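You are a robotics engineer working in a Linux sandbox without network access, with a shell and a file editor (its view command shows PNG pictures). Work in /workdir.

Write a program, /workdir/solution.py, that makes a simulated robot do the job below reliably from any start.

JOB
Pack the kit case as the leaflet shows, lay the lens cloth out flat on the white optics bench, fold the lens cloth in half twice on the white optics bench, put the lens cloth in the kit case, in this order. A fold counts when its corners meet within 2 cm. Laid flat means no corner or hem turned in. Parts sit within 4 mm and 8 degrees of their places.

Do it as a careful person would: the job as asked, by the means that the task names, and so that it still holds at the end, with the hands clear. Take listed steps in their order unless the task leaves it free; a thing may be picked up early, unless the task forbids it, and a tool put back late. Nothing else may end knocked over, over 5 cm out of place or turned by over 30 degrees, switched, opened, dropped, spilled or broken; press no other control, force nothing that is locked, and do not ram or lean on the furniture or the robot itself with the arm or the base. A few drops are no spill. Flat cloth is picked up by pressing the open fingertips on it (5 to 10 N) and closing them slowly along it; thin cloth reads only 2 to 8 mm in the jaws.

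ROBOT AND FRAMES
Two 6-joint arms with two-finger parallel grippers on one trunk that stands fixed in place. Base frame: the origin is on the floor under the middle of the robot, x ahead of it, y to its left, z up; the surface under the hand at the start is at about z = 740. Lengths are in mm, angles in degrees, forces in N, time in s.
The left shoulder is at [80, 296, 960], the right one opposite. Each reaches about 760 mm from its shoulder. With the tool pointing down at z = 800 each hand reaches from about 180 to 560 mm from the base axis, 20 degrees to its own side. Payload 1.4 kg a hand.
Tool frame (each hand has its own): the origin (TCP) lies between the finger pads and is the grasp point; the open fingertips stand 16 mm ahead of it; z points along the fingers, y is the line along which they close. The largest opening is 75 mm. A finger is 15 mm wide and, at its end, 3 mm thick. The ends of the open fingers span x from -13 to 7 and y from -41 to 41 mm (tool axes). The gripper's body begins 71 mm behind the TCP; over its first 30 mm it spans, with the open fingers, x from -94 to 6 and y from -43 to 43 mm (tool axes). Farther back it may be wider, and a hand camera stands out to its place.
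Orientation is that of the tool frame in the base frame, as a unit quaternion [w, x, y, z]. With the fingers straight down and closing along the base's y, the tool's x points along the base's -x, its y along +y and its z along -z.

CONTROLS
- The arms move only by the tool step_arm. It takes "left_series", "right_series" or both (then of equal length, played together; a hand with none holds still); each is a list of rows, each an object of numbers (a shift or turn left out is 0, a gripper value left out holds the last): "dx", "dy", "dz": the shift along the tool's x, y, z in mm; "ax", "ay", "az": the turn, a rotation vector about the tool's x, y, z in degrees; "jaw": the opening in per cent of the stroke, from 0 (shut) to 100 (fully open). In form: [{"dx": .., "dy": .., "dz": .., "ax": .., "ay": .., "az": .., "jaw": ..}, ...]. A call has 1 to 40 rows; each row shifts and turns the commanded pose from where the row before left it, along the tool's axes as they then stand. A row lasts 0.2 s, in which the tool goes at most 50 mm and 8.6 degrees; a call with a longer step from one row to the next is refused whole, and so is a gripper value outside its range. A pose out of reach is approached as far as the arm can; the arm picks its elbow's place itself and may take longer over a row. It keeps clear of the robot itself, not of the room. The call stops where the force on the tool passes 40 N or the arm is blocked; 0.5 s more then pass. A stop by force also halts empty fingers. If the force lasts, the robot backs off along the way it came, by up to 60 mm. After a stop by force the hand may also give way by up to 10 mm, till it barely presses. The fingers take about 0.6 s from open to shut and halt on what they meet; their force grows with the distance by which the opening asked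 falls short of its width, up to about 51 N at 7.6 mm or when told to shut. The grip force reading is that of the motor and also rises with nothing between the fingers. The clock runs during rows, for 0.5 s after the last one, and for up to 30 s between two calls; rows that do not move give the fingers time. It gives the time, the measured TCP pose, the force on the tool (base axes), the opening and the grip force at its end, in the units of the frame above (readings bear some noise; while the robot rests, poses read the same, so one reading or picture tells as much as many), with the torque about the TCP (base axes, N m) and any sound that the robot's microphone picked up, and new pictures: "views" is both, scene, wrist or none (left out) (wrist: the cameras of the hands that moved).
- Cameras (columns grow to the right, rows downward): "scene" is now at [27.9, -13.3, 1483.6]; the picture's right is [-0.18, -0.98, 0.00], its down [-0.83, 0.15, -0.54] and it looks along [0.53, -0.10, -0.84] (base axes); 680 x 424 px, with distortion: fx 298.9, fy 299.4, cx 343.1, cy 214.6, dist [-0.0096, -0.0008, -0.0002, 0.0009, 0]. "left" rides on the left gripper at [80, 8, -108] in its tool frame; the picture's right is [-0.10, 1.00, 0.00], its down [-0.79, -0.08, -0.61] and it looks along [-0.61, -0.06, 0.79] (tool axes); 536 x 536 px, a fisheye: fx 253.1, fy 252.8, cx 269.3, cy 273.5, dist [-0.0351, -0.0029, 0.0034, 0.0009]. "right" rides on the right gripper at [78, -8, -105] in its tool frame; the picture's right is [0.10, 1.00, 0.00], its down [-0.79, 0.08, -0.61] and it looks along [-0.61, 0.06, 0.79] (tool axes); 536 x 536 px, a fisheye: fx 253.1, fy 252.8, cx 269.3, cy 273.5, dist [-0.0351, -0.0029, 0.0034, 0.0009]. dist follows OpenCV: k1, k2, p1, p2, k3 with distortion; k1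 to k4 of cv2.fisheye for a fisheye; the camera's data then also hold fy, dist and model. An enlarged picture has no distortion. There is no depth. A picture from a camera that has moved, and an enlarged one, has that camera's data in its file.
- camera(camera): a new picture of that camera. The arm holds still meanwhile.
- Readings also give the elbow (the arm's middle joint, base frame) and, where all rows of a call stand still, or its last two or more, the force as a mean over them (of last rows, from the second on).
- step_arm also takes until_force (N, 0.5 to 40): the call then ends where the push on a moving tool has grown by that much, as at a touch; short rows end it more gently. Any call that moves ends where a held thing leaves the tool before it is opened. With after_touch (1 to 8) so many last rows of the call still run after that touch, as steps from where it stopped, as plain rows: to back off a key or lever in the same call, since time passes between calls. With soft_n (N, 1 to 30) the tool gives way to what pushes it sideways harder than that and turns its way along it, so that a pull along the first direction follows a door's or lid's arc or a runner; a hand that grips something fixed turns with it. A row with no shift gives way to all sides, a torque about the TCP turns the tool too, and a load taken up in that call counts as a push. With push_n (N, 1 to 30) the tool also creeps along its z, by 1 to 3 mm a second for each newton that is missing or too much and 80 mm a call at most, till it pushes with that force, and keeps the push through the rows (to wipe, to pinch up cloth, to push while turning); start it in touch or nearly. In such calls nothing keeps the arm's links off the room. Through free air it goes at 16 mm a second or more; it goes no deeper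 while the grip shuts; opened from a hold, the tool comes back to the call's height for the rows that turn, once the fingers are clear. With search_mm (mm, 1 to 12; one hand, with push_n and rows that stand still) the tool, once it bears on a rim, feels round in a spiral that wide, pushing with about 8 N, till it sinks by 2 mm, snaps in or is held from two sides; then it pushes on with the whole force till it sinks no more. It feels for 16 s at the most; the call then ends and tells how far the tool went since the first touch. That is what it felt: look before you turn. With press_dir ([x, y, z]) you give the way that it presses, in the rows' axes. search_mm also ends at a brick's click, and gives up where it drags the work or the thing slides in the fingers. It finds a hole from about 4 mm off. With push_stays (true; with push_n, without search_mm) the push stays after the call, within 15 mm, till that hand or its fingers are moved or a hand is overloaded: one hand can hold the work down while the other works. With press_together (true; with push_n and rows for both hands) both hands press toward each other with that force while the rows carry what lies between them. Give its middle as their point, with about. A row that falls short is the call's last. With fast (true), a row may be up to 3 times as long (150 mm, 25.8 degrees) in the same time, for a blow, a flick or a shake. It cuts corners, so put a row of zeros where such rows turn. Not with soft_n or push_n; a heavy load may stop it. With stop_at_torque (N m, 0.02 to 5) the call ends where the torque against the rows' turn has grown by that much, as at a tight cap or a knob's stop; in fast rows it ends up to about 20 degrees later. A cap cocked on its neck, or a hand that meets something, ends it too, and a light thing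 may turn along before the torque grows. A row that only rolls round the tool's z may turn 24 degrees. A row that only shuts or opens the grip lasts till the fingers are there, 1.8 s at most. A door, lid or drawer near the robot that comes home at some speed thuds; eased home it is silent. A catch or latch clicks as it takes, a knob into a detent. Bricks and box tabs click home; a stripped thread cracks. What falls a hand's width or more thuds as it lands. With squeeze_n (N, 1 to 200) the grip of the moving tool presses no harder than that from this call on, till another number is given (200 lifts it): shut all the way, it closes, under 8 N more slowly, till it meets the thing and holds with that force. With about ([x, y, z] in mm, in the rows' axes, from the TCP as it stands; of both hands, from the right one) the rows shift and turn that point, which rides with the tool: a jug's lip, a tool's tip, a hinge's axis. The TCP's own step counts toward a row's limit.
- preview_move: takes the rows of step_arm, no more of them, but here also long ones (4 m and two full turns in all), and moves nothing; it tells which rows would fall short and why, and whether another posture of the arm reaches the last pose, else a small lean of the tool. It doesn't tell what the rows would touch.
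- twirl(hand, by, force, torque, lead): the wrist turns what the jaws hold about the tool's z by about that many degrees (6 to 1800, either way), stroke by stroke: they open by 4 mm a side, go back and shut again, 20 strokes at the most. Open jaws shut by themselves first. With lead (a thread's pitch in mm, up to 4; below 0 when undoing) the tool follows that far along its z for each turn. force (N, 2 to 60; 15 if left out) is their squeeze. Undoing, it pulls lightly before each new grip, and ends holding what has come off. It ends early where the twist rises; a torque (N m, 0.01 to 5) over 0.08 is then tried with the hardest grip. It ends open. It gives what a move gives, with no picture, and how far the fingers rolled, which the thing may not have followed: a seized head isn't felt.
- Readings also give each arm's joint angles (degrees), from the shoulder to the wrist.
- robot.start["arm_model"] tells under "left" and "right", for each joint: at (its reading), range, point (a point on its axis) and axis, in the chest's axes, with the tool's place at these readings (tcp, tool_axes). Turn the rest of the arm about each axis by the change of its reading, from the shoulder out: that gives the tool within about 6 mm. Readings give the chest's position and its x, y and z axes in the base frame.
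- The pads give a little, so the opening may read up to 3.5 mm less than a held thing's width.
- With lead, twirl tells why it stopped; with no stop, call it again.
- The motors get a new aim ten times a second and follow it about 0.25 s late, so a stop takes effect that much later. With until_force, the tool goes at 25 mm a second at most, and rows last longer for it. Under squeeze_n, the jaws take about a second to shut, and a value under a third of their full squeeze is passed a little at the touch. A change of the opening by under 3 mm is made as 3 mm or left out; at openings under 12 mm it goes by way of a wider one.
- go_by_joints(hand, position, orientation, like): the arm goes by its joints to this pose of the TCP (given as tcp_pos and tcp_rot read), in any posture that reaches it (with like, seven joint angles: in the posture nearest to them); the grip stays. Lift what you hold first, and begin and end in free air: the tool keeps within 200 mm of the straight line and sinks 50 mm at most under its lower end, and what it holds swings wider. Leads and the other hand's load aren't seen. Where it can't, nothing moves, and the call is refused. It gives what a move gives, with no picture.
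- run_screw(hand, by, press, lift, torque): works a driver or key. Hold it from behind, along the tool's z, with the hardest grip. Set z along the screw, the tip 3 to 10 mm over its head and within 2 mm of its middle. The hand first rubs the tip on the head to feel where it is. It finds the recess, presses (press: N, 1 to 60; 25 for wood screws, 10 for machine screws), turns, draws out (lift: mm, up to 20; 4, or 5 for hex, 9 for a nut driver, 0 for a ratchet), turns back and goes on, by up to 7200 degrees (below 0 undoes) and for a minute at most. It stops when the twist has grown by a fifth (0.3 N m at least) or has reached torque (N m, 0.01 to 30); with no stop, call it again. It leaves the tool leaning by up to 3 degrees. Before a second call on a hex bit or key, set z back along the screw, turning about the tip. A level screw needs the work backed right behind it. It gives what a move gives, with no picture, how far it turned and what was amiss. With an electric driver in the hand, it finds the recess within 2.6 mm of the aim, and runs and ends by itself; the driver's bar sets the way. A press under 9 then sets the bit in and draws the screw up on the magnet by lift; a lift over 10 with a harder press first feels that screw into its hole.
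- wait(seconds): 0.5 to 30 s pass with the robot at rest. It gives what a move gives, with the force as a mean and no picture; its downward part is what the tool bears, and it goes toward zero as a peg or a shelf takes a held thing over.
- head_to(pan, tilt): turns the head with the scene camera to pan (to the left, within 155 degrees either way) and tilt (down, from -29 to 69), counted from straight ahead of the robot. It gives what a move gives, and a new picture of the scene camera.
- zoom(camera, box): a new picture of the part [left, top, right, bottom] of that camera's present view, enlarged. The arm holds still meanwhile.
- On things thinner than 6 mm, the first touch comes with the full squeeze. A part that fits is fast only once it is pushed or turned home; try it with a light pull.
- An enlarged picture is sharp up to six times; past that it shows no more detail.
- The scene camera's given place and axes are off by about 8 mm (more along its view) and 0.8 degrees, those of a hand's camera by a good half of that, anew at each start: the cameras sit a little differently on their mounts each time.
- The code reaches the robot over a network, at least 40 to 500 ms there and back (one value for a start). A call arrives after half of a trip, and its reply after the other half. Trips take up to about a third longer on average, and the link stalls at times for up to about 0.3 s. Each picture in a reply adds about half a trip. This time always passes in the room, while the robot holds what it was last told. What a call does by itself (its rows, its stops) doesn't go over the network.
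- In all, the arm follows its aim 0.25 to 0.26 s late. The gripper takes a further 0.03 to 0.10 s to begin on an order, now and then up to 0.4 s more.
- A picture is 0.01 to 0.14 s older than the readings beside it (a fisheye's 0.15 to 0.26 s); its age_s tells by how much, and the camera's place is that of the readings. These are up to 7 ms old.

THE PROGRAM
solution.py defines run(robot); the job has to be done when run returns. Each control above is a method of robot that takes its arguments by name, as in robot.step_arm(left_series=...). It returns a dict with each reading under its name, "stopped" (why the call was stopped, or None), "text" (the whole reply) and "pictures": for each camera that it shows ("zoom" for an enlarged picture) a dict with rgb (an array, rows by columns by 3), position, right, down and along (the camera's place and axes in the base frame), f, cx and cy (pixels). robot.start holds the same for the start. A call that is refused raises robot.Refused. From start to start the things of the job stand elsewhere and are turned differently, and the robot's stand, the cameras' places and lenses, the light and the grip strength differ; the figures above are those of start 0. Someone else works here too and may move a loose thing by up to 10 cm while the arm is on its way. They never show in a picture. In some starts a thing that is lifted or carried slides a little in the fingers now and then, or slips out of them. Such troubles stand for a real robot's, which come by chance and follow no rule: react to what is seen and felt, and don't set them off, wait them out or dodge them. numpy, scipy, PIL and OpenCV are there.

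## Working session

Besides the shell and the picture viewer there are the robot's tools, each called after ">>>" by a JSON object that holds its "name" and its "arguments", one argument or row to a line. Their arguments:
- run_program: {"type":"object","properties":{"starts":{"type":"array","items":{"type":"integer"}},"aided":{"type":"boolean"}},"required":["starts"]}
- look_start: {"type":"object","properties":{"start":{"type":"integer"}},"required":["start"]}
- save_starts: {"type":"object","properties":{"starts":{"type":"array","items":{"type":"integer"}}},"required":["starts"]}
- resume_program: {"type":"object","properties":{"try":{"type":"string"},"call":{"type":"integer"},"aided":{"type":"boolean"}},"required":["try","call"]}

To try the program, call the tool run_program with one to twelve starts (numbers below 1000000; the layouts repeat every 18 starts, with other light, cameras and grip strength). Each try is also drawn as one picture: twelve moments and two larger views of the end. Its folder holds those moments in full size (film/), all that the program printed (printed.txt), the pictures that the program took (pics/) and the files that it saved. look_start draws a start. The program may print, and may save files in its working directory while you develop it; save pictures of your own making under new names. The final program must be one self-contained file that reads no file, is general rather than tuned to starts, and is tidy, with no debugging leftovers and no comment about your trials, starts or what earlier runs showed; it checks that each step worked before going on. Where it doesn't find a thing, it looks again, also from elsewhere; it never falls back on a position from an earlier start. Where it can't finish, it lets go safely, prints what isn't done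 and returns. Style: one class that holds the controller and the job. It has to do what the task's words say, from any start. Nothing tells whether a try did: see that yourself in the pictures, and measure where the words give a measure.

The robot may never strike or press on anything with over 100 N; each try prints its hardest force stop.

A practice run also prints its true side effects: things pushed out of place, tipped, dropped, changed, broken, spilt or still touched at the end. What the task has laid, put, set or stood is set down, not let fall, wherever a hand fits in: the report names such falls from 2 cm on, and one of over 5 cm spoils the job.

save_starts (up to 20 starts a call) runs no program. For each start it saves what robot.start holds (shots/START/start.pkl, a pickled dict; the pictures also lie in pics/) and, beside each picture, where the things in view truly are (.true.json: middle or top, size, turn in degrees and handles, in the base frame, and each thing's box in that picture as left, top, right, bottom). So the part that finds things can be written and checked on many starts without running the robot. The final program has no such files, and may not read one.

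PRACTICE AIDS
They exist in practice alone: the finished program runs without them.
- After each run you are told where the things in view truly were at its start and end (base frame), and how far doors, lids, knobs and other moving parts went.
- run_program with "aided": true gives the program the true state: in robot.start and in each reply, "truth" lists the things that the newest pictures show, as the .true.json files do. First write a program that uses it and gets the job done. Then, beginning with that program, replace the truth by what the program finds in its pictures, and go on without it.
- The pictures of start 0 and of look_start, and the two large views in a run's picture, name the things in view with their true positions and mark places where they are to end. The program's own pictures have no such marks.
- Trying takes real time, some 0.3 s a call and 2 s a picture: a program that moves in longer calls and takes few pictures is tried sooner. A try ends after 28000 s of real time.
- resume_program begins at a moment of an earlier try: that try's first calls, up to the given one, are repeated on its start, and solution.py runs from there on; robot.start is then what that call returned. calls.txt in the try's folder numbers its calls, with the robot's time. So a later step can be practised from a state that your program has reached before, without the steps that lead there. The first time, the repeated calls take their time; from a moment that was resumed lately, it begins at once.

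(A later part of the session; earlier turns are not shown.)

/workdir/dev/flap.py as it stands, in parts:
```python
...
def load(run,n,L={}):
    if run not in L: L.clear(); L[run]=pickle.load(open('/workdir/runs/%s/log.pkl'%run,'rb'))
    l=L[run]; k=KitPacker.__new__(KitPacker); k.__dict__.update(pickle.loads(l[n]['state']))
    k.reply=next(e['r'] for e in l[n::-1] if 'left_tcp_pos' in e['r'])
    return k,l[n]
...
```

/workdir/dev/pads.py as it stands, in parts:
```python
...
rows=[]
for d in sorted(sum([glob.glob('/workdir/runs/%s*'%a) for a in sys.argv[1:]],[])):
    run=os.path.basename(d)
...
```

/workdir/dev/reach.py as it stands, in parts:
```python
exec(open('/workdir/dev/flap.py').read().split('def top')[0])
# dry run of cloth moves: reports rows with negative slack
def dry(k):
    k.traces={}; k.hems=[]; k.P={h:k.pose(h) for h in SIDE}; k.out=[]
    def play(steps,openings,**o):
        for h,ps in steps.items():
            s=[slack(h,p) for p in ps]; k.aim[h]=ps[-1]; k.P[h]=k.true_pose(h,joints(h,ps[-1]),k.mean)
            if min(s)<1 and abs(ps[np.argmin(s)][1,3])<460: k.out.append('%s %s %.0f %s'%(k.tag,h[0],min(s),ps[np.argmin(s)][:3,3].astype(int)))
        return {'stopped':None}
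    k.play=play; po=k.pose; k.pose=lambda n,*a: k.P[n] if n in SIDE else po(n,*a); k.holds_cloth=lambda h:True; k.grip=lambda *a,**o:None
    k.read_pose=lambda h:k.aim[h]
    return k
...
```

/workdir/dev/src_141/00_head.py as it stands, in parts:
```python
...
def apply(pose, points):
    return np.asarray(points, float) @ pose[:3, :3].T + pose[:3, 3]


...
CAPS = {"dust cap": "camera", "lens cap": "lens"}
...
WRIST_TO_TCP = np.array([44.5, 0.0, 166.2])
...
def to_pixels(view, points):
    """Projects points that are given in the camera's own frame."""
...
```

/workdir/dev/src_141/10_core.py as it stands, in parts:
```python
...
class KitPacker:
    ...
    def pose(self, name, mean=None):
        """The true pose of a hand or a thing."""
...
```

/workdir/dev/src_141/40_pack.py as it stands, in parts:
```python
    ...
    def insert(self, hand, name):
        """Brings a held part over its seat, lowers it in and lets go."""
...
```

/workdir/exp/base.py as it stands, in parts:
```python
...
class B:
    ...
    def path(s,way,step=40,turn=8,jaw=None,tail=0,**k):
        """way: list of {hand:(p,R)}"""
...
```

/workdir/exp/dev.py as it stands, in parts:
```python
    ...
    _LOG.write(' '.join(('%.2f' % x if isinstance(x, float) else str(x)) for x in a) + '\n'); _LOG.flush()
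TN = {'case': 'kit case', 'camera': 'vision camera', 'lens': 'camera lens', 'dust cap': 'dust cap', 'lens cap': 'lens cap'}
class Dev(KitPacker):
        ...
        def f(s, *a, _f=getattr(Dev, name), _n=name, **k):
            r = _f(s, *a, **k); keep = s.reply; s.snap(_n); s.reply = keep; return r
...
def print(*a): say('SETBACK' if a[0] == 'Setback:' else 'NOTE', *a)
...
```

```bash
cd /workdir && cat > /tmp/e.py <<'E'
import sys; sys.path.insert(0,'/workdir/dev'); from ed import *
S('''        short = [hand for hand in steps if any(key.startswith(hand + " hand out of reach") for key in reply)]
''','''        if any("out of reach" in key for key in reply):
            reply["stopped"] = reply["stopped"] or "out of reach"
''','if reply["stopped"] or hand in short:','if reply["stopped"]:','''return dict(reply, stopped=reply["stopped"] or "out of reach" * bool(short))''','return reply')
E
python3 /tmp/e.py; sed -i 's/k.traces={};/k.traces={}; k.spine=45;/' dev/reach.py; python3 dev/reach.py 141 36 37 38 49 52; sed -n 35,73p src/30_find.py; sed -n 77,376p src/10_core.py
```

```text
36 edge 246 [282.  87. 740.] ['fold l -6 [222 282 914]']
37 edge 311 [343.  20. 740.] []
38 edge 236 [282.  20. 740.] ['lay r 0 [ 549 -125  871]', 'fold l 1 [223 253 930]']
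49 edge 206 [272.  20. 740.] ['fold l -17 [162 261 898]', 'fold r -17 [152  -6 905]']
52 edge 300 [312.  44. 740.] ['fold r 1 [455 -81 858]', 'slide l 0 [444  21 873]']
    def spot(self, name):
        """Places on the bench where the scene picture shows something like this part, the likeliest first."""
        points = grid(np.arange(190, 860, 3), np.arange(-720, 720, 3), BENCH + 0.6 * HEIGHT[name])
        pixels = self.project(self.scene, points)
        like, blue, dark = (sample(coloured(self.scene, key), pixels, 0) for key in (name, "camera", "lens"))
        free = np.all([length((points - self.place(other))[..., :2]) > 28 * (other != name) for other in self.things], 0)
        like = free & (like if name in CAPS else blue | dark)
        gaudy = free & sample(self.scene["hsv"][1] > 0.3, pixels, 0) & ~like
        score = blur(like, 2.5) - 1.5 * blur(like, 10) - blur(gaudy, 10)
        peaks = (score == ndimage.maximum_filter(score, 13)) & (score > 0.12) & in_picture(self.scene, pixels)
        score += blur(blue, 5) * {"camera": 2, "lens": -1}.get(name, 0)
        spots = points[peaks][np.argsort(-score[peaks])]
        return [at_height(point, BENCH) for point in spots if not self.hidden(self.scene, point)]

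    def find_part(self, name):
        """Looks for a part that stands on the bench, and checks its outline in an enlarged picture."""
        for spot in self.spot(name)[:4]:
            view = self.close_up(spot + box((-50, 50), (-50, 50), (0, 50)))
            trials = []
            for yaw in (0, 30, 60) if name == "camera" else (0,):
                self.put(name, frame(spot, turn(UP * yaw)), [5, 5, 0, 0, 0, 15 * (name == "camera")])
                before = self.belief()
                trials.append((self.observe(view, [name], 3).get(name, 0), self.belief()))
                self.restore(before)
            share, belief = max(trials, key=lambda trial: trial[0])
            if share > 0.76:
                self.restore(belief)
                return True
        self.things.pop(name, None)
        return False

    def find_case(self):
        case, _ = self.find_pattern(CASE_PRINT, np.array([178, 135, 30]), np.array([-1, 0, 0]))
        view = self.close_up(apply(case, 1.25 * SHAPES["case"][0]))
        if "case" in self.things and self.observe(view, ["case"]).get("case", 0) > 0.7:
            return True
        self.put("case", case, [6, 6, 0, 0, 0, 3])
        return self.observe(view, ["case"], 4).get("case", 0) > 0.6

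    PLAY = np.array([1.0, 1.0, 1.0, 0.25, 0.25, 0.25])

    def reset(self, name, spread):
        """Starts the six error terms of this name anew."""
        if name not in self.slots:
            self.slots[name] = np.arange(6) + len(self.mean)
            self.mean, self.cov = np.pad(self.mean, (0, 6)), np.pad(self.cov, (0, 6))
        slot = self.slots[name]
        self.mean[slot] = self.cov[slot] = self.cov[:, slot] = 0
        self.doubt(name, spread)

    def doubt(self, name, spread):
        slot = self.slots[name]
        self.cov[slot, slot] += np.square(spread)

    def belief(self):
        return self.mean.copy(), self.cov.copy(), dict(self.things), dict(self.slots)

    def restore(self, belief):
        self.mean, self.cov, self.things, self.slots = (item.copy() for item in belief)

    def forget_play(self, hand, travel):
        """What the arm's model leaves unexplained holds only near the posture where it was seen."""
        slot, kept = self.slots[hand + " play"], np.exp(-travel / 0.7)
        self.mean[slot] *= kept
        self.cov[slot] *= kept
        self.cov[:, slot] *= kept
        self.doubt(hand + " play", self.PLAY * np.sqrt(1 - kept ** 2))

    def put(self, name, pose, spread, parent=None):
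        """Notes that a thing is about at this pose, and rides with a hand or another thing if given."""
        self.things[name] = (parent, inverse(self.pose(parent)) @ pose)
        self.reset(name, spread)

    def true_pose(self, hand, posture, mean):
        zero, gain, base, play = (mean[self.slots[hand + term]] for term in (" zero", " gain", " base", " play"))
        pose = chain(hand, posture + np.radians(zero + gain * (posture - MID_POSTURE)))[0]
        foot = SHOULDER * [1, SIDE[hand], 1]
        return shifted(nudge(base) @ shifted(pose, -foot), foot) @ nudge(play)

    def pose(self, name, mean=None):
        """The true pose of a hand or a thing."""
        mean = self.mean if mean is None else mean
        if name is None:
            return np.eye(4)
        if name in SIDE:
            return self.true_pose(name, self.posture[name], mean)
        parent, pose = self.things[name]
        return self.pose(parent, mean) @ pose @ nudge(mean[self.slots[name]])

    def place(self, name):
        return self.pose(name)[:3, 3]

    def terms(self, name):
        """The filter's entries on which the pose of a hand or a thing depends."""
        if name in SIDE:
            return [i for term in (" zero", " gain", " base", " play") for i in self.slots[name + term]]
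        return list(self.slots[name]) + self.terms(self.things[name][0]) if name in self.things else []

    def eye(self, view, mean=None):
        """The true pose of the camera that took a picture; a hand must not have moved since."""
        mean = self.mean if mean is None else mean
        camera = view["camera"]
        if "mount" not in view:
            axes = turn(turn_vector(np.array([view["right"], view["down"], view["along"]], float).T))
            view["mount"] = frame(view["position"], axes)
            if camera in SIDE:
                view["mount"] = inverse(self.read_pose(camera)) @ view["mount"]
        carrier = self.pose(camera if camera in SIDE else None, mean)
        return carrier @ view["mount"] @ nudge(mean[self.slots[camera + " mount"]])

    def project(self, view, points):
        return to_pixels(view, apply(inverse(self.eye(view)), points))

    def on_level(self, view, pixels, z=BENCH):
        """Where the rays through these pixels meet a level plane."""
        eye = self.eye(view)
        rays = to_rays(view, pixels) @ eye[:3, :3].T
        return eye[:3, 3] + rays * ((z - eye[2, 3]) / np.minimum(rays[..., 2:], -1e-3))

    def absorb(self, terms, step, information):
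        """Takes over a fit that moved these terms by step and gained this information on them."""
        prior = self.cov[np.ix_(terms, terms)]
        link = self.cov[:, terms]
        self.mean = self.mean + link @ np.linalg.solve(prior + 1e-9 * np.eye(len(terms)), step)
        self.cov = self.cov - link @ np.linalg.solve(np.eye(len(terms)) + information @ prior, information) @ link.T
        self.cov = (self.cov + self.cov.T) / 2

    # ------------------------------------------------------------------ outlines

    def pieces(self, name):
        """The convex pieces of a thing or of a hand's finger ends, in its own frame."""
        if name in SIDE:
            return [(FINGER_END + [0, self.opening(name) / 2, 0]) * [1, side, 1] for side in (1, -1)]
        return SHAPES[name]

    def hand_bulk(self, hand, opening):
        """Generous convex pieces round a gripper and, last, its camera, in the tool frame."""
        roots = [(FINGER_ROOT + [0, opening / 2, 0]) * [1, side, 1] for side in (1, -1)]
        return roots + GRIPPER + [box((-10, 108), 8 * SIDE[hand] + np.array([-15, 15]), (-140, -98))]

    def robot_bulk(self, camera):
        """Convex pieces of the robot that may hide things from a camera, in the base frame."""
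        bulk = []
        for hand in SIDE:
            pieces = self.hand_bulk(hand, self.opening(hand))
            bulk += [apply(self.pose(hand), piece) for piece in (pieces[:-1] if hand == camera else pieces)]
            if hand != camera:
                points, cube = chain(hand, self.posture[hand])[1], box(*[(-48, 48)] * 3)
                bulk += [np.r_[cube + a, cube + b, cube + a + 50 * UP] for a, b in zip(points[1:4], points[2:5])]
        return bulk

    def hidden(self, view, points):
        """Which points the robot or the leaflet hides in a picture."""
        from_base = inverse(self.eye(view))
        rays = unit(apply(from_base, points))
        sheet = apply(self.leaflet, [up * LEAFLET_SLOPE + [0, y, 0] for up in (30, 300) for y in (-210, 210)])
        rims = [apply(from_base, piece) for piece in self.robot_bulk(view["camera"]) + [sheet]]
        return np.any([beyond_outline(rim[silhouette(rim)], rays) < 0 for rim in rims], 0)

    @staticmethod
    def case_marks(eye, focal):
        """Edges on the case's rim; the foot of the case is lost in its shadow."""
        marks = []
        for middle, angle, half in CASE_RIM:
            along, by_foam = toward(angle - 90), middle == CASE_RIM[-1][0]
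            for point in at_height(middle, 34) + np.arange(-half, half, 6.0)[:, None] * along:
                wall = focal * 34 * (eye - point) @ toward(angle) / length(eye - point) ** 2
                if wall < 0:
                    marks.append((point, -along if by_foam else along, "dark"))
                elif wall > 5:
                    marks.append((point - 1.4 * toward(angle), along, "ridge"))
        return marks

    @staticmethod
    def lens_marks(eye, shaded):
        """The edge of the lens's glass and its bright ring, which also show against the dark case."""
        marks = []
        for angle in range(0, 360, 10):
            out, along = toward(angle), toward(angle - 90)
            if unit(eye - 50 * UP)[2] > 0.65 and not shaded:
                marks.append((11.7 * out + 50 * UP, along, "blue"))
            if unit(eye - 17 * out - 30 * UP) @ out > 0.2:
                marks.append((17 * out + 29.5 * UP, along, "ridge"))
        return marks

    @staticmethod
    def outline_marks(rim):
        sides = np.roll(rim, -1, 0) - rim
        run = np.r_[0, np.cumsum(length(sides))]
        marks = np.arange(0.5, run[-1], 2.5)
        return [(rim[i] + unit(sides[i]) * (mark - run[i]), unit(sides[i]), "dark")
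                for mark, i in zip(marks, np.searchsorted(run, marks) - 1)]

    def outline(self, view, names, mean):
        """Points on the free edges of these things: owner, place and tangent in its frame, kind of edge."""
        from_base = inverse(self.eye(view, mean))
        rims = []
        for name in list(self.things) + list(SIDE):
            relative = from_base @ self.pose(name, mean)
            for number, piece in enumerate(self.pieces(name)):
                rims.append((name, number, relative, piece[silhouette(apply(relative, piece))]))
        bulk = [apply(inverse(self.eye(view)), piece) for piece in self.robot_bulk(view["camera"])]
        screens = [(name, apply(relative, rim)) for name, _, relative, rim in rims]
        screens += [(None, piece[silhouette(piece)]) for piece in bulk]
        columns = []
        for index, (name, number, relative, rim) in enumerate(rims):
            if name not in names:
                continue
            eye = inverse(relative)[:3, 3]
            marks = self.case_marks(eye, view["f"]) if name == "case" else self.outline_marks(rim)
            if name == "lens":
                marks += self.lens_marks(eye, self.things[name][0] in SIDE)
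            points, along, kind = map(np.array, zip(*marks))
            seen, kind = apply(relative, points), kind.astype("U5")
            free = in_picture(view, to_pixels(view, seen))
            for other, (screen_name, screen) in enumerate(screens):
                apart = beyond_outline(screen, unit(seen)) > 3 / view["f"]
                if name in CAPS and screen_name in ("case", CAPS[name]):
                    kind[~apart] = "warm"
                elif name in PARTS and screen_name == "case":
                    kind[~apart & ((name, number) == ("camera", 0))] = "blue"
                    free &= apart | (kind != "dark") & (apply(self.pose(name, mean), points)[:, 2] > BENCH + FOAM)
                elif other != index:
                    free &= apart
            columns.append((np.full(free.sum(), names.index(name)), points[free], along[free], kind[free]))
        return [np.concatenate(column) for column in zip(*columns)]

    @staticmethod
    def shades(view):
        """For each kind of edge an image that rises outward across it, or peaks on it if it is a ridge."""
        if "shades" not in view:
            light = blur((view["rgb"] / 255.0) ** 2.2, 0.7)
            light /= np.percentile(light[::4, ::4], 90, axis=(0, 1)).astype(np.float32) + 1e-3
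            red, _, blue = cv2.split(light)
            view["shades"] = {"dark": light.min(2), "ridge": np.sqrt(light.min(2) + 0.01), "warm": blue - red,
                              "blue": 2 * blur(np.sqrt(red + 0.05) - np.sqrt(blue + 0.05), 0.7)}
        return view["shades"]

    def find_edges(self, view, pixels, normals, kind, reach):
        """How far along each normal the nearest strong edge of its kind lies, and whether there is one."""
        steps = np.arange(-reach.max() - 4, reach.max() + 4.1, 0.5)
        track = pixels[:, None] + normals[:, None] * steps[:, None]
        profile = np.zeros(track.shape[:2])
        for key, image in self.shades(view).items():
            profile[kind == key] = sample(image, track[kind == key])
        inner, middle, outer = profile[:, :-12], profile[:, 6:-6], profile[:, 12:]
        strength = profile[:, 8:-4] - profile[:, 4:-8]
        strength = np.where(kind[:, None] == "ridge", 1.5 * (middle - np.maximum(inner, outer)), strength)
        steps = steps[6:-6]
        near = np.exp(-0.5 * (steps / (1.3 * reach[:, None])) ** 2) * (np.abs(steps) <= reach[:, None])
        best, rows = np.clip(np.argmax(strength * near, 1), 1, len(steps) - 2), np.arange(len(pixels))
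        before, peak, after = (strength[rows, best + i] for i in (-1, 0, 1))
        fraction = np.clip(0.25 * (before - after) / np.minimum(before - 2 * peak + after, -1e-6), -0.5, 0.5)
        clear = (kind != "dark") | (outer[rows, best] > 1.5 * inner[rows, best])
        return steps[best] + fraction, clear & (peak > 0.04)

    def match(self, view, names, terms, start, reaches):
        """Pulls the outlines onto the picture's edges, searching less widely each round."""
        def relatives(mean):
            from_base = inverse(self.eye(view, mean))
            return np.array([(from_base @ self.pose(name, mean))[:3] for name in names])

        def moved(step):
            mean = self.mean.copy()
            mean[terms] += step
            return mean

        prior = self.cov[np.ix_(terms, terms)]
        stiffness = np.linalg.inv(prior + 1e-9 * np.eye(len(terms)))
        step = start
        slopes = np.array([relatives(moved(step + 0.01 * e)) for e in np.eye(len(terms))])
        slopes = (slopes - relatives(moved(step))) / 0.01
        for number, widest in enumerate(reaches):
            if number % 2 == 0:
                owner, places, tangents, kind = self.outline(view, names, moved(step))
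                if len(owner) < 6:
                    return None
                places = np.c_[places, np.ones(len(owner))]
                shifts = np.einsum("tnij,nj->nit", slopes[:, owner], places)
            relative = relatives(moved(step))[owner]
            seen = np.einsum("nij,nj->ni", relative, places)
            pixels = to_pixels(view, seen)
            lens = np.stack([to_pixels(view, seen + 0.01 * e) - pixels for e in np.eye(3)], -1) / 0.01
            normals = unit(np.einsum("nij,njk,nk->ni", lens, relative[:, :, :3], tangents))[:, ::-1] * [1, -1]
            flow = lens @ shifts
            jacobian = np.einsum("ni,nit->nt", normals, flow)
            noise = np.hypot(0.5, 0.45 * view["f"] / length(seen))
            spread = np.sqrt(((jacobian @ prior) * jacobian).sum(1))
            reach = np.minimum(3 * spread, widest) + 2.5 * noise
            offset, found = self.find_edges(view, pixels, normals, kind, reach)
            for _ in range(4):
                weight = found / (1 + (offset / (0.4 * reach)) ** 2) ** 2 / (0.7 * reach) ** 2
                information = jacobian.T @ (jacobian * weight[:, None])
                change = np.linalg.solve(information + stiffness, jacobian.T @ (weight * offset) - stiffness @ step)
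                step, offset = step + change, offset - jacobian @ change
        hit = found & (np.abs(offset) < 1.3 * noise)
        counts = {name: (int(hit[owner == i].sum()), int((owner == i).sum())) for i, name in enumerate(names)}
        return dict(step=step, information=information, counts=counts, pixels=pixels, normals=normals, flow=flow,
                    kind=kind, score=hit.sum() - 0.3 * (~hit).sum() - 0.3 * step @ stiffness @ step)

    def likely_starts(self, view, terms, fit, count):
        """Draws from the filter's doubt the steps that lay the outlines best on the blurred picture."""
        values, vectors = np.linalg.eigh(self.cov[np.ix_(terms, terms)])
        steps = 1.2 * (self.random.normal(size=(3000, len(terms))) * np.sqrt(np.maximum(values, 0))) @ vectors.T
        pixels = fit["pixels"][::2] + np.einsum("nit,st->sni", fit["flow"][::2], steps)
        across = 5 * fit["normals"][::2]
        image = blur(self.shades(view)["dark"], 4)
        score = np.clip(sample(image, pixels + across, 0) - sample(image, pixels - across, 0), -0.1, 0.3).sum(1)
        return steps[np.argsort(-score)[:count]]

    def observe(self, view, names=None, starts=0):
        """Fits the outlines of things to a picture and updates the filter.

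        Returns for each thing in view the share of its outline that was found. Things that do not
        fit are left out of the update. With starts, that many other first guesses are tried too.
        """
        own = [view["camera"]] if view["camera"] in SIDE else []
        names = list(self.things if names is None else names)
        names += [hand for hand in own if self.reply[hand + "_grip_force"] < 5]
        shares = {}
        while names:
            terms = set(self.slots[view["camera"] + " mount"])
            terms = sorted(terms.union(*(self.terms(name) for name in names + own)))
            guesses = [np.zeros(len(terms))]
            if starts:
                first = self.match(view, names, terms, guesses[0], (0,))
                guesses += list(self.likely_starts(view, terms, first, starts)) if first else []
            fits = [self.match(view, names, terms, guess, (14, 10, 6, 3, 1, 0, 0)) for guess in guesses]
            fit = max(filter(None, fits), key=lambda f: f["score"], default=None)
            if fit is None:
                break
            shares.update({name: hits / count for name, (hits, count) in fit["counts"].items() if count >= 8})
            wrong = [name for name in names if shares.get(name, 1) < 0.45]
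            if not wrong:
                self.absorb(terms, fit["step"], fit["information"])
                break
            names = [name for name in names if name not in wrong]
        return shares
```

```bash
cd /workdir && sed -n 76,168p src/00_head.py; sed -n 232,294p src/00_head.py
```

```text
def nudge(six):
    return frame(six[:3], turn(six[3:]))


def inverse(pose):
    return frame(-pose[:3, 3] @ pose[:3, :3], pose[:3, :3].T)


def apply(pose, points):
    return np.asarray(points, float) @ pose[:3, :3].T + pose[:3, 3]


def shifted(pose, shift):
    return frame(pose[:3, 3] + shift, pose[:3, :3])


def gap(start, end):
    """The shift and the turn, in base axes, that lead from one pose to another."""
    return end[:3, 3] - start[:3, 3], turn_vector(end[:3, :3] @ start[:3, :3].T)


def blend(start, end, share):
    shift, twist = gap(start, end)
    return frame(start[:3, 3] + share * shift, turn(share * twist) @ start[:3, :3])


def tool_axes(yaw, tilt=0.0, roll=0.0):
    """Fingers down; tilt swings their tips toward the heading yaw, roll to the left of it."""
    return turn(UP * yaw) @ turn([roll, 0, 0]) @ turn([0, 180 - tilt, 0])


def ring(radius, z):
    angles = np.linspace(0, 2 * np.pi, 32, endpoint=False)
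    return np.c_[radius * np.cos(angles), radius * np.sin(angles), np.full(32, z)]


def box(xs, ys, zs):
    return np.array(list(itertools.product(xs, ys, zs)), float)


def filled(piece):
    """Points all over a convex piece."""
    pairs = np.array(list(itertools.combinations(piece, 2)))
    return np.concatenate([piece] + [share * pairs[:, 0] + (1 - share) * pairs[:, 1] for share in (0.25, 0.5, 0.75)])


def outside_box(points, low, high):
    """How far points lie outside of a box; below 0 they are inside."""
    beyond = np.maximum(np.asarray(low) - points, points - np.asarray(high))
    return length(beyond.clip(0)) + beyond.max(-1).clip(max=0)


# Things are unions of convex pieces. Their origin is the middle of the underside.
SHAPES = {
    "case": [box((-148, 148), (-110, 110), (0, 34))],
    "camera": [box((-14.4, 14.4), (-14.4, 14.4), (0, 37.9)), np.r_[ring(13.7, 38), ring(13.7, 50)]],
    "lens": [np.r_[ring(16.6, 0), ring(17.05, 30), ring(17.05, 44), ring(14.2, 50)]],
    "dust cap": [np.r_[ring(17.1, 0), ring(17.1, 15), ring(16.1, 16)]],
    "lens cap": [np.r_[ring(18, 0), ring(18, 15), ring(17, 16)]],
}
# The straight stretches of the case's rim: middle of the outer edge, heading outward, half length.
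CASE_RIM = [((148, 0), 0, 106), ((110, 110), 90, 34), ((110, -110), -90, 34), ((-38, 109.7), 90, 98),
            ((-38, -109.7), -90, 98), ((-147.7, 0), 180, 98), ((71.7, 0), 0, 98)]
PARTS = ("camera", "lens", "dust cap", "lens cap")
CAPS = {"dust cap": "camera", "lens cap": "lens"}
HEIGHT = {name: max(piece[:, 2].max() for piece in pieces) for name, pieces in SHAPES.items()}
# Where each part belongs: on which thing, and where in that thing's frame.
SEATS = {"camera": ("case", (108, 53.5, 4)), "lens": ("case", (108, -53.5, 4)),
         "dust cap": ("camera", (0, 0, 46)), "lens cap": ("lens", (0, 0, 44))}
DEPTH = {"camera": 24, "lens": 24, "dust cap": 4, "lens cap": 6}
TRAY = (-38, 0, 4)
FOAM = 28.0
CLOTH = 290.0
SPAN = (46, 46)
XE, PHI, ROLL, MORE = 165, -10, 3, 0
BIAS = {"left": (0, 0), "right": (0, 0)}
END = (185, 14)
FORCE, SLIDE = 7.5, 0.4
WIDTH = {"camera": 29, "lens": 34, "dust cap": 34, "lens cap": 36}
HUES = {"lens cap": (0, 11), "cloth": (21, 9), "dust cap": (46, 12), "camera": (220, 18)}

# Coarse brightness patterns in cells of 30 mm: the leaflet's print and the case amid the bench.
LEAFLET_PRINT = ("88888888888889 89869968977985 97799999999988 84477585489678 75686556567557 "
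                 "78768778777668 88878435883369 86786443884469 64674447884468 65578768875578")
CASE_PRINT = "999999999 " + "911111119 " * 3 + "933333339 " * 7 + "777777777 999999999"
LEAFLET_SLOPE = np.array([0.454, 0, 0.891])

# The gripper in its tool frame; a finger's y counts from its pad outward.
FINGER_END = np.r_[box((-5.5, 5.5), (0.2, 2), (16,)), box((-8, 7), (0.2, 2.5), (14,)),
                   box((-31,), (1.1, 6.9), (-9,)), box((7,), (0.2, 6.9), (-9,))]
FINGER_ROOT = np.r_[box((-33, 8), (-1, 8), (-8,)), box((-94, 8), (-1, 35), (-70,))]

def to_rays(view, pixels):
    """Unit rays through pixels, in the camera's own frame."""
    pixels = np.asarray(pixels, float)
    x = (pixels[..., 0] + 0.5 - view["cx"]) / view["f"]
    y = (pixels[..., 1] + 0.5 - view["cy"]) / view.get("fy", view["f"])
    fisheye = view.get("model") == "fisheye"
    k = view.get("dist", (0, 0, 0, 0))
    t = radius = np.hypot(x, y) + 1e-9
    for _ in range(6):
        t = radius / (1 + k[0] * t ** 2 + k[1] * t ** 4 + fisheye * (k[2] * t ** 6 + k[3] * t ** 8))
    angle = t if fisheye else np.arctan(t)
    return np.stack([x / radius * np.sin(angle), y / radius * np.sin(angle), np.cos(angle)], -1)


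def in_picture(view, pixels, margin=4):
    size = np.array(view["rgb"].shape[1::-1])
    inside = ((pixels > margin) & (pixels < size - 1 - margin)).all(-1)
    if view.get("model") == "fisheye":
        inside &= length(pixels - [view["cx"], view["cy"]]) < size[0] / 2 - 6 - margin
    return inside


def sample(image, pixels, order=1):
    return ndimage.map_coordinates(image, [pixels[..., 1], pixels[..., 0]], order=order, mode="nearest")


def blur(image, sigma):
    return cv2.GaussianBlur(np.asarray(image, np.float32), (0, 0), sigma)


def disc(radius):
    return cv2.getStructuringElement(cv2.MORPH_ELLIPSE, (2 * int(radius) + 1,) * 2)


def coloured(view, name):
    """Which pixels have the colour of this thing."""
    if "hsv" not in view:
        view["hsv"] = cv2.split(cv2.cvtColor(blur(view["rgb"] / 255.0, 0.6), cv2.COLOR_RGB2HSV))
    hue, saturation, value = view["hsv"]
    if name in HUES:
        return (np.abs(wrap(hue - HUES[name][0])) < HUES[name][1]) & (saturation > 0.42) & (value > 0.1)
    white = np.percentile(value[::4, ::4], 85)
    return value < 0.36 * white if name == "lens" else (value > 0.6 * white) & (saturation < 0.27)


def grid(xs, ys, z=BENCH):
    return np.stack(np.meshgrid(xs, ys, [z], indexing="ij"), -1)[:, :, 0].astype(float)


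def silhouette(corners):
    """The corners of a convex piece that lie on its outline as seen from the origin, in order."""
    axis = unit(unit(corners).mean(0))
    right = unit(np.cross([0.01, 1, 0.02], axis))
    flat = np.c_[corners @ right, corners @ np.cross(axis, right)] / np.maximum(corners @ axis, 1)[:, None]
    return cv2.convexHull((1000 * flat).astype(np.float32), returnPoints=False)[:, 0]


def beyond_outline(rim, rays):
    """The angle (radians) by which rays pass outside of an outline; below 0 they hit the piece."""
    return -(rays @ unit(np.cross(rim, np.roll(rim, -1, 0))).T).min(-1)
```

```bash
cd /workdir && cat > dev/caps.py <<'E'
exec(open('/workdir/dev/flap.py').read().split("def top")[0]); import os
for d in sorted(sum([glob.glob('/workdir/runs/%s*'%a) for a in sys.argv[1:]],[])):
    L=pickle.load(open(d+'/log.pkl','rb')); S=[pickle.loads(e['state']) for e in L[:175]]; o=[]
    for cap,base,h in (('dust cap','vision camera',29),('lens cap','camera lens',27)):
        n=next((i for i,s in enumerate(S) if s['things'].get(cap,[0])[0]==CAPS[cap]),None)
        if n is None: continue
        c=next((i for i,s in enumerate(S) if cap in s['clicked']),None); f=lambda i:'%d,%d,%d t%d'%(*(np.array(S[i]['T'][cap]['centre'])-S[i]['T'][base]['centre']-[0,0,h]),S[i]['T'][cap]['tilt'])
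        o.append('%s > %s > %s c%s'%(f(n-2),f(n-1),f(n+2),c and c-n))
    print(os.path.basename(d).replace('start',''),' | '.join(o))
E
python3 dev/caps.py 140 141
```

```text
140_36 0,-1,6 t2 > -1,-1,4 t1 > 0,1,1 t0 c7 | 0,-1,10 t1 > 0,0,2 t1 > 0,0,1 t0 c7
140_37 -1,1,5 t1 > 0,0,1 t1 > 0,0,1 t0 cNone | 1,0,9 t1 > -1,0,2 t1 > -1,0,1 t0 c7
140_38 1,-1,7 t0 > 0,0,0 t0 > 0,0,0 t0 c-1 | -1,1,10 t1 > -2,1,5 t2 > 0,0,1 t0 c7
140_39 -1,0,5 t1 > 1,0,1 t0 > 0,0,0 t0 c-1 | -1,0,8 t1 > -1,0,1 t2 > 0,0,0 t0 c-1
140_40 0,-2,9 t0 > -4,-3,4 t0 > -4,-2,3 t8 cNone
140_41 -1,0,7 t1 > -1,0,3 t0 > -8,34,-24 t0 cNone
140_42 0,0,3 t0 > 0,1,1 t0 > 0,1,1 t0 cNone | -2,-1,6 t0 > -1,0,1 t1 > -1,0,1 t0 c6
140_43 -1,-1,7 t1 > 0,0,0 t0 > 0,0,0 t0 c-1 | -1,1,10 t2 > -3,1,5 t2 > 1,0,1 t0 c7
140_45 -1,-1,7 t1 > -2,-1,4 t1 > -1,0,1 t0 c8 | -1,1,8 t2 > 0,0,0 t1 > 0,0,0 t0 c-1
140_46 -1,0,8 t0 > -2,0,4 t1 > -1,0,1 t0 c7 | 0,0,10 t1 > -1,0,0 t1 > 0,0,0 t0 c-1
140_49 -1,1,7 t1 > -3,1,3 t3 > -3,0,3 t8 c8 | -1,0,6 t1 > -1,0,0 t1 > 0,0,0 t0 c-1
140_52 0,0,7 t1 > 0,-1,2 t1 > 0,-1,1 t0 c7 | -1,-1,10 t1 > -1,-1,6 t1 > 0,0,1 t0 c7
141_36 1,0,8 t1 > -1,-1,4 t1 > 0,0,1 t0 c7 | 0,-2,10 t2 > -1,0,1 t1 > 0,0,0 t0 c-1
141_37 0,0,8 t1 > -2,0,3 t2 > -1,0,1 t0 c7 | 1,0,13 t1 > -1,1,5 t1 > 0,-1,1 t0 c8
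141_38 0,1,6 t0 > 0,0,2 t1 > 0,0,1 t0 c7 | -2,-1,11 t1 > -3,0,6 t1 > -1,0,1 t0 c7
141_39 -1,0,5 t1 > 0,0,3 t1 > 0,0,1 t0 c7 | -2,-2,7 t1 > -1,0,1 t2 > 0,0,0 t0 c-1
141_43 0,-1,6 t1 > 0,0,2 t2 > 0,0,1 t0 c7 | -1,1,9 t1 > -1,0,3 t6 > 0,0,1 t0 c6
141_45 0,0,8 t1 > 0,0,2 t0 > 0,0,1 t0 c7 | -2,-1,8 t2 > -2,-1,5 t3 > 0,0,1 t0 c7
141_46 0,0,7 t1 > -1,0,1 t0 > -1,0,1 t0 c7 | 0,-1,7 t1 > 0,0,0 t1 > 0,0,0 t0 c-1
141_49 -1,0,7 t1 > -3,0,4 t1 > -4,0,3 t8 c11 | 0,1,8 t2 > 0,0,0 t1 > 0,0,0 t0 c-1
141_52 -1,0,7 t1 > -1,0,2 t1 > -1,0,1 t0 c8 | 0,-1,10 t1 > -1,0,5 t1 > 1,1,1 t0 c7
```

```bash
cd /workdir && cat > /tmp/e.py <<'E'
import sys; sys.path.insert(0,'/workdir/dev'); from ed import *
S('off_trunk = max(apply(pose, -WRIST_TO_TCP)[0] - 238, pose[2, 3] - 940) / 2','off_trunk = (apply(pose, -WRIST_TO_TCP)[0] - 238) / 2 + max(pose[2, 3] - 940, 0)')
E
python3 /tmp/e.py; python3 dev/reach.py 141 36 49; python3 - <<'E'
exec(open('/workdir/dev/flap.py').read().split("if __name")[0])
ims=[]
for run,n,nm in (('047_start7',83,'camera lens'),('047_start3',86,'vision camera'),('047_start11',85,'vision camera'),('065_start14',28,'vision camera'),('141_start45',28,'vision camera')):
    L=pickle.load(open('runs/%s/log.pkl'%run,'rb'))
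    i=next(i for i in range(min(n,len(L)-12),len(L)) if L[i]['name']=='head_to'); r=L[i]['r']; t=[t for t in r['truth'] if t['name']==nm][0]; print(run,i,{a:b for a,b in t.items() if a!='name'},[(j,e['r']['stopped'][-25:],np.round(e['r']['right_tcp_pos'])) for j,e in enumerate(L) if e['r'].get('stopped')][:1])
    v=dict(r['pictures']['scene']); p=(np.array(t['centre'])-v['position'])@np.array([v['right'],v['down'],v['along']]).T; u=to_pixels(v,p).astype(int)
    ims.append(cv2.resize(v['rgb'][u[1]-45:u[1]+45,u[0]-45:u[0]+45,::-1],(320,320),interpolation=cv2.INTER_CUBIC))
cv2.imwrite('/workdir/dev/m.png',np.hstack(ims))
E
```

```text
36 edge 246 [282.  87. 740.] ['fold l -10 [221 282 935]']
49 edge 206 [272.  20. 740.] ['lay l -2 [180 189 970]', 'lay l -0 [195 189 964]', 'fold l -34 [161 262 928]', 'fold r -0 [200  -7 934]']
047_start7 76 {'centre': [376.0, -326.0, 761.0], 'size': [34.0, 34.0, 50.0], 'yaw': 14.0, 'tilt': 90, 'foot_top_z': [741.0, 781.0]} [(54, 'e is now the measured one', array([ 563., -201.,  856.]))]
047_start3 79 {'centre': [461.0, -167.0, 754.0], 'size': [29.0, 29.0, 50.0], 'yaw': -51.0, 'tilt': 90, 'foot_top_z': [740.0, 769.0]} [(29, 'e is now the measured one', array([ 531., -299.,  845.]))]
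047_start11 78 {'centre': [523.0, -21.0, 754.0], 'size': [29.0, 29.0, 50.0], 'yaw': -9.0, 'tilt': 90, 'foot_top_z': [740.0, 769.0]} [(28, 'e is now the measured one', array([516., -24., 859.]))]
065_start14 32 {'centre': [556.0, -73.0, 754.0], 'size': [29.0, 29.0, 50.0], 'yaw': 147.0, 'tilt': 90, 'foot_top_z': [740.0, 769.0]} [(28, 'e is now the measured one', array([ 510., -164.,  857.]))]
141_start45 32 {'centre': [502.0, -162.0, 765.0], 'size': [29.0, 29.0, 50.0], 'yaw': -110.0, 'tilt': 0, 'foot_top_z': [740.0, 790.0]} [(28, 'e is now the measured one', array([ 526., -201.,  839.]))]
```

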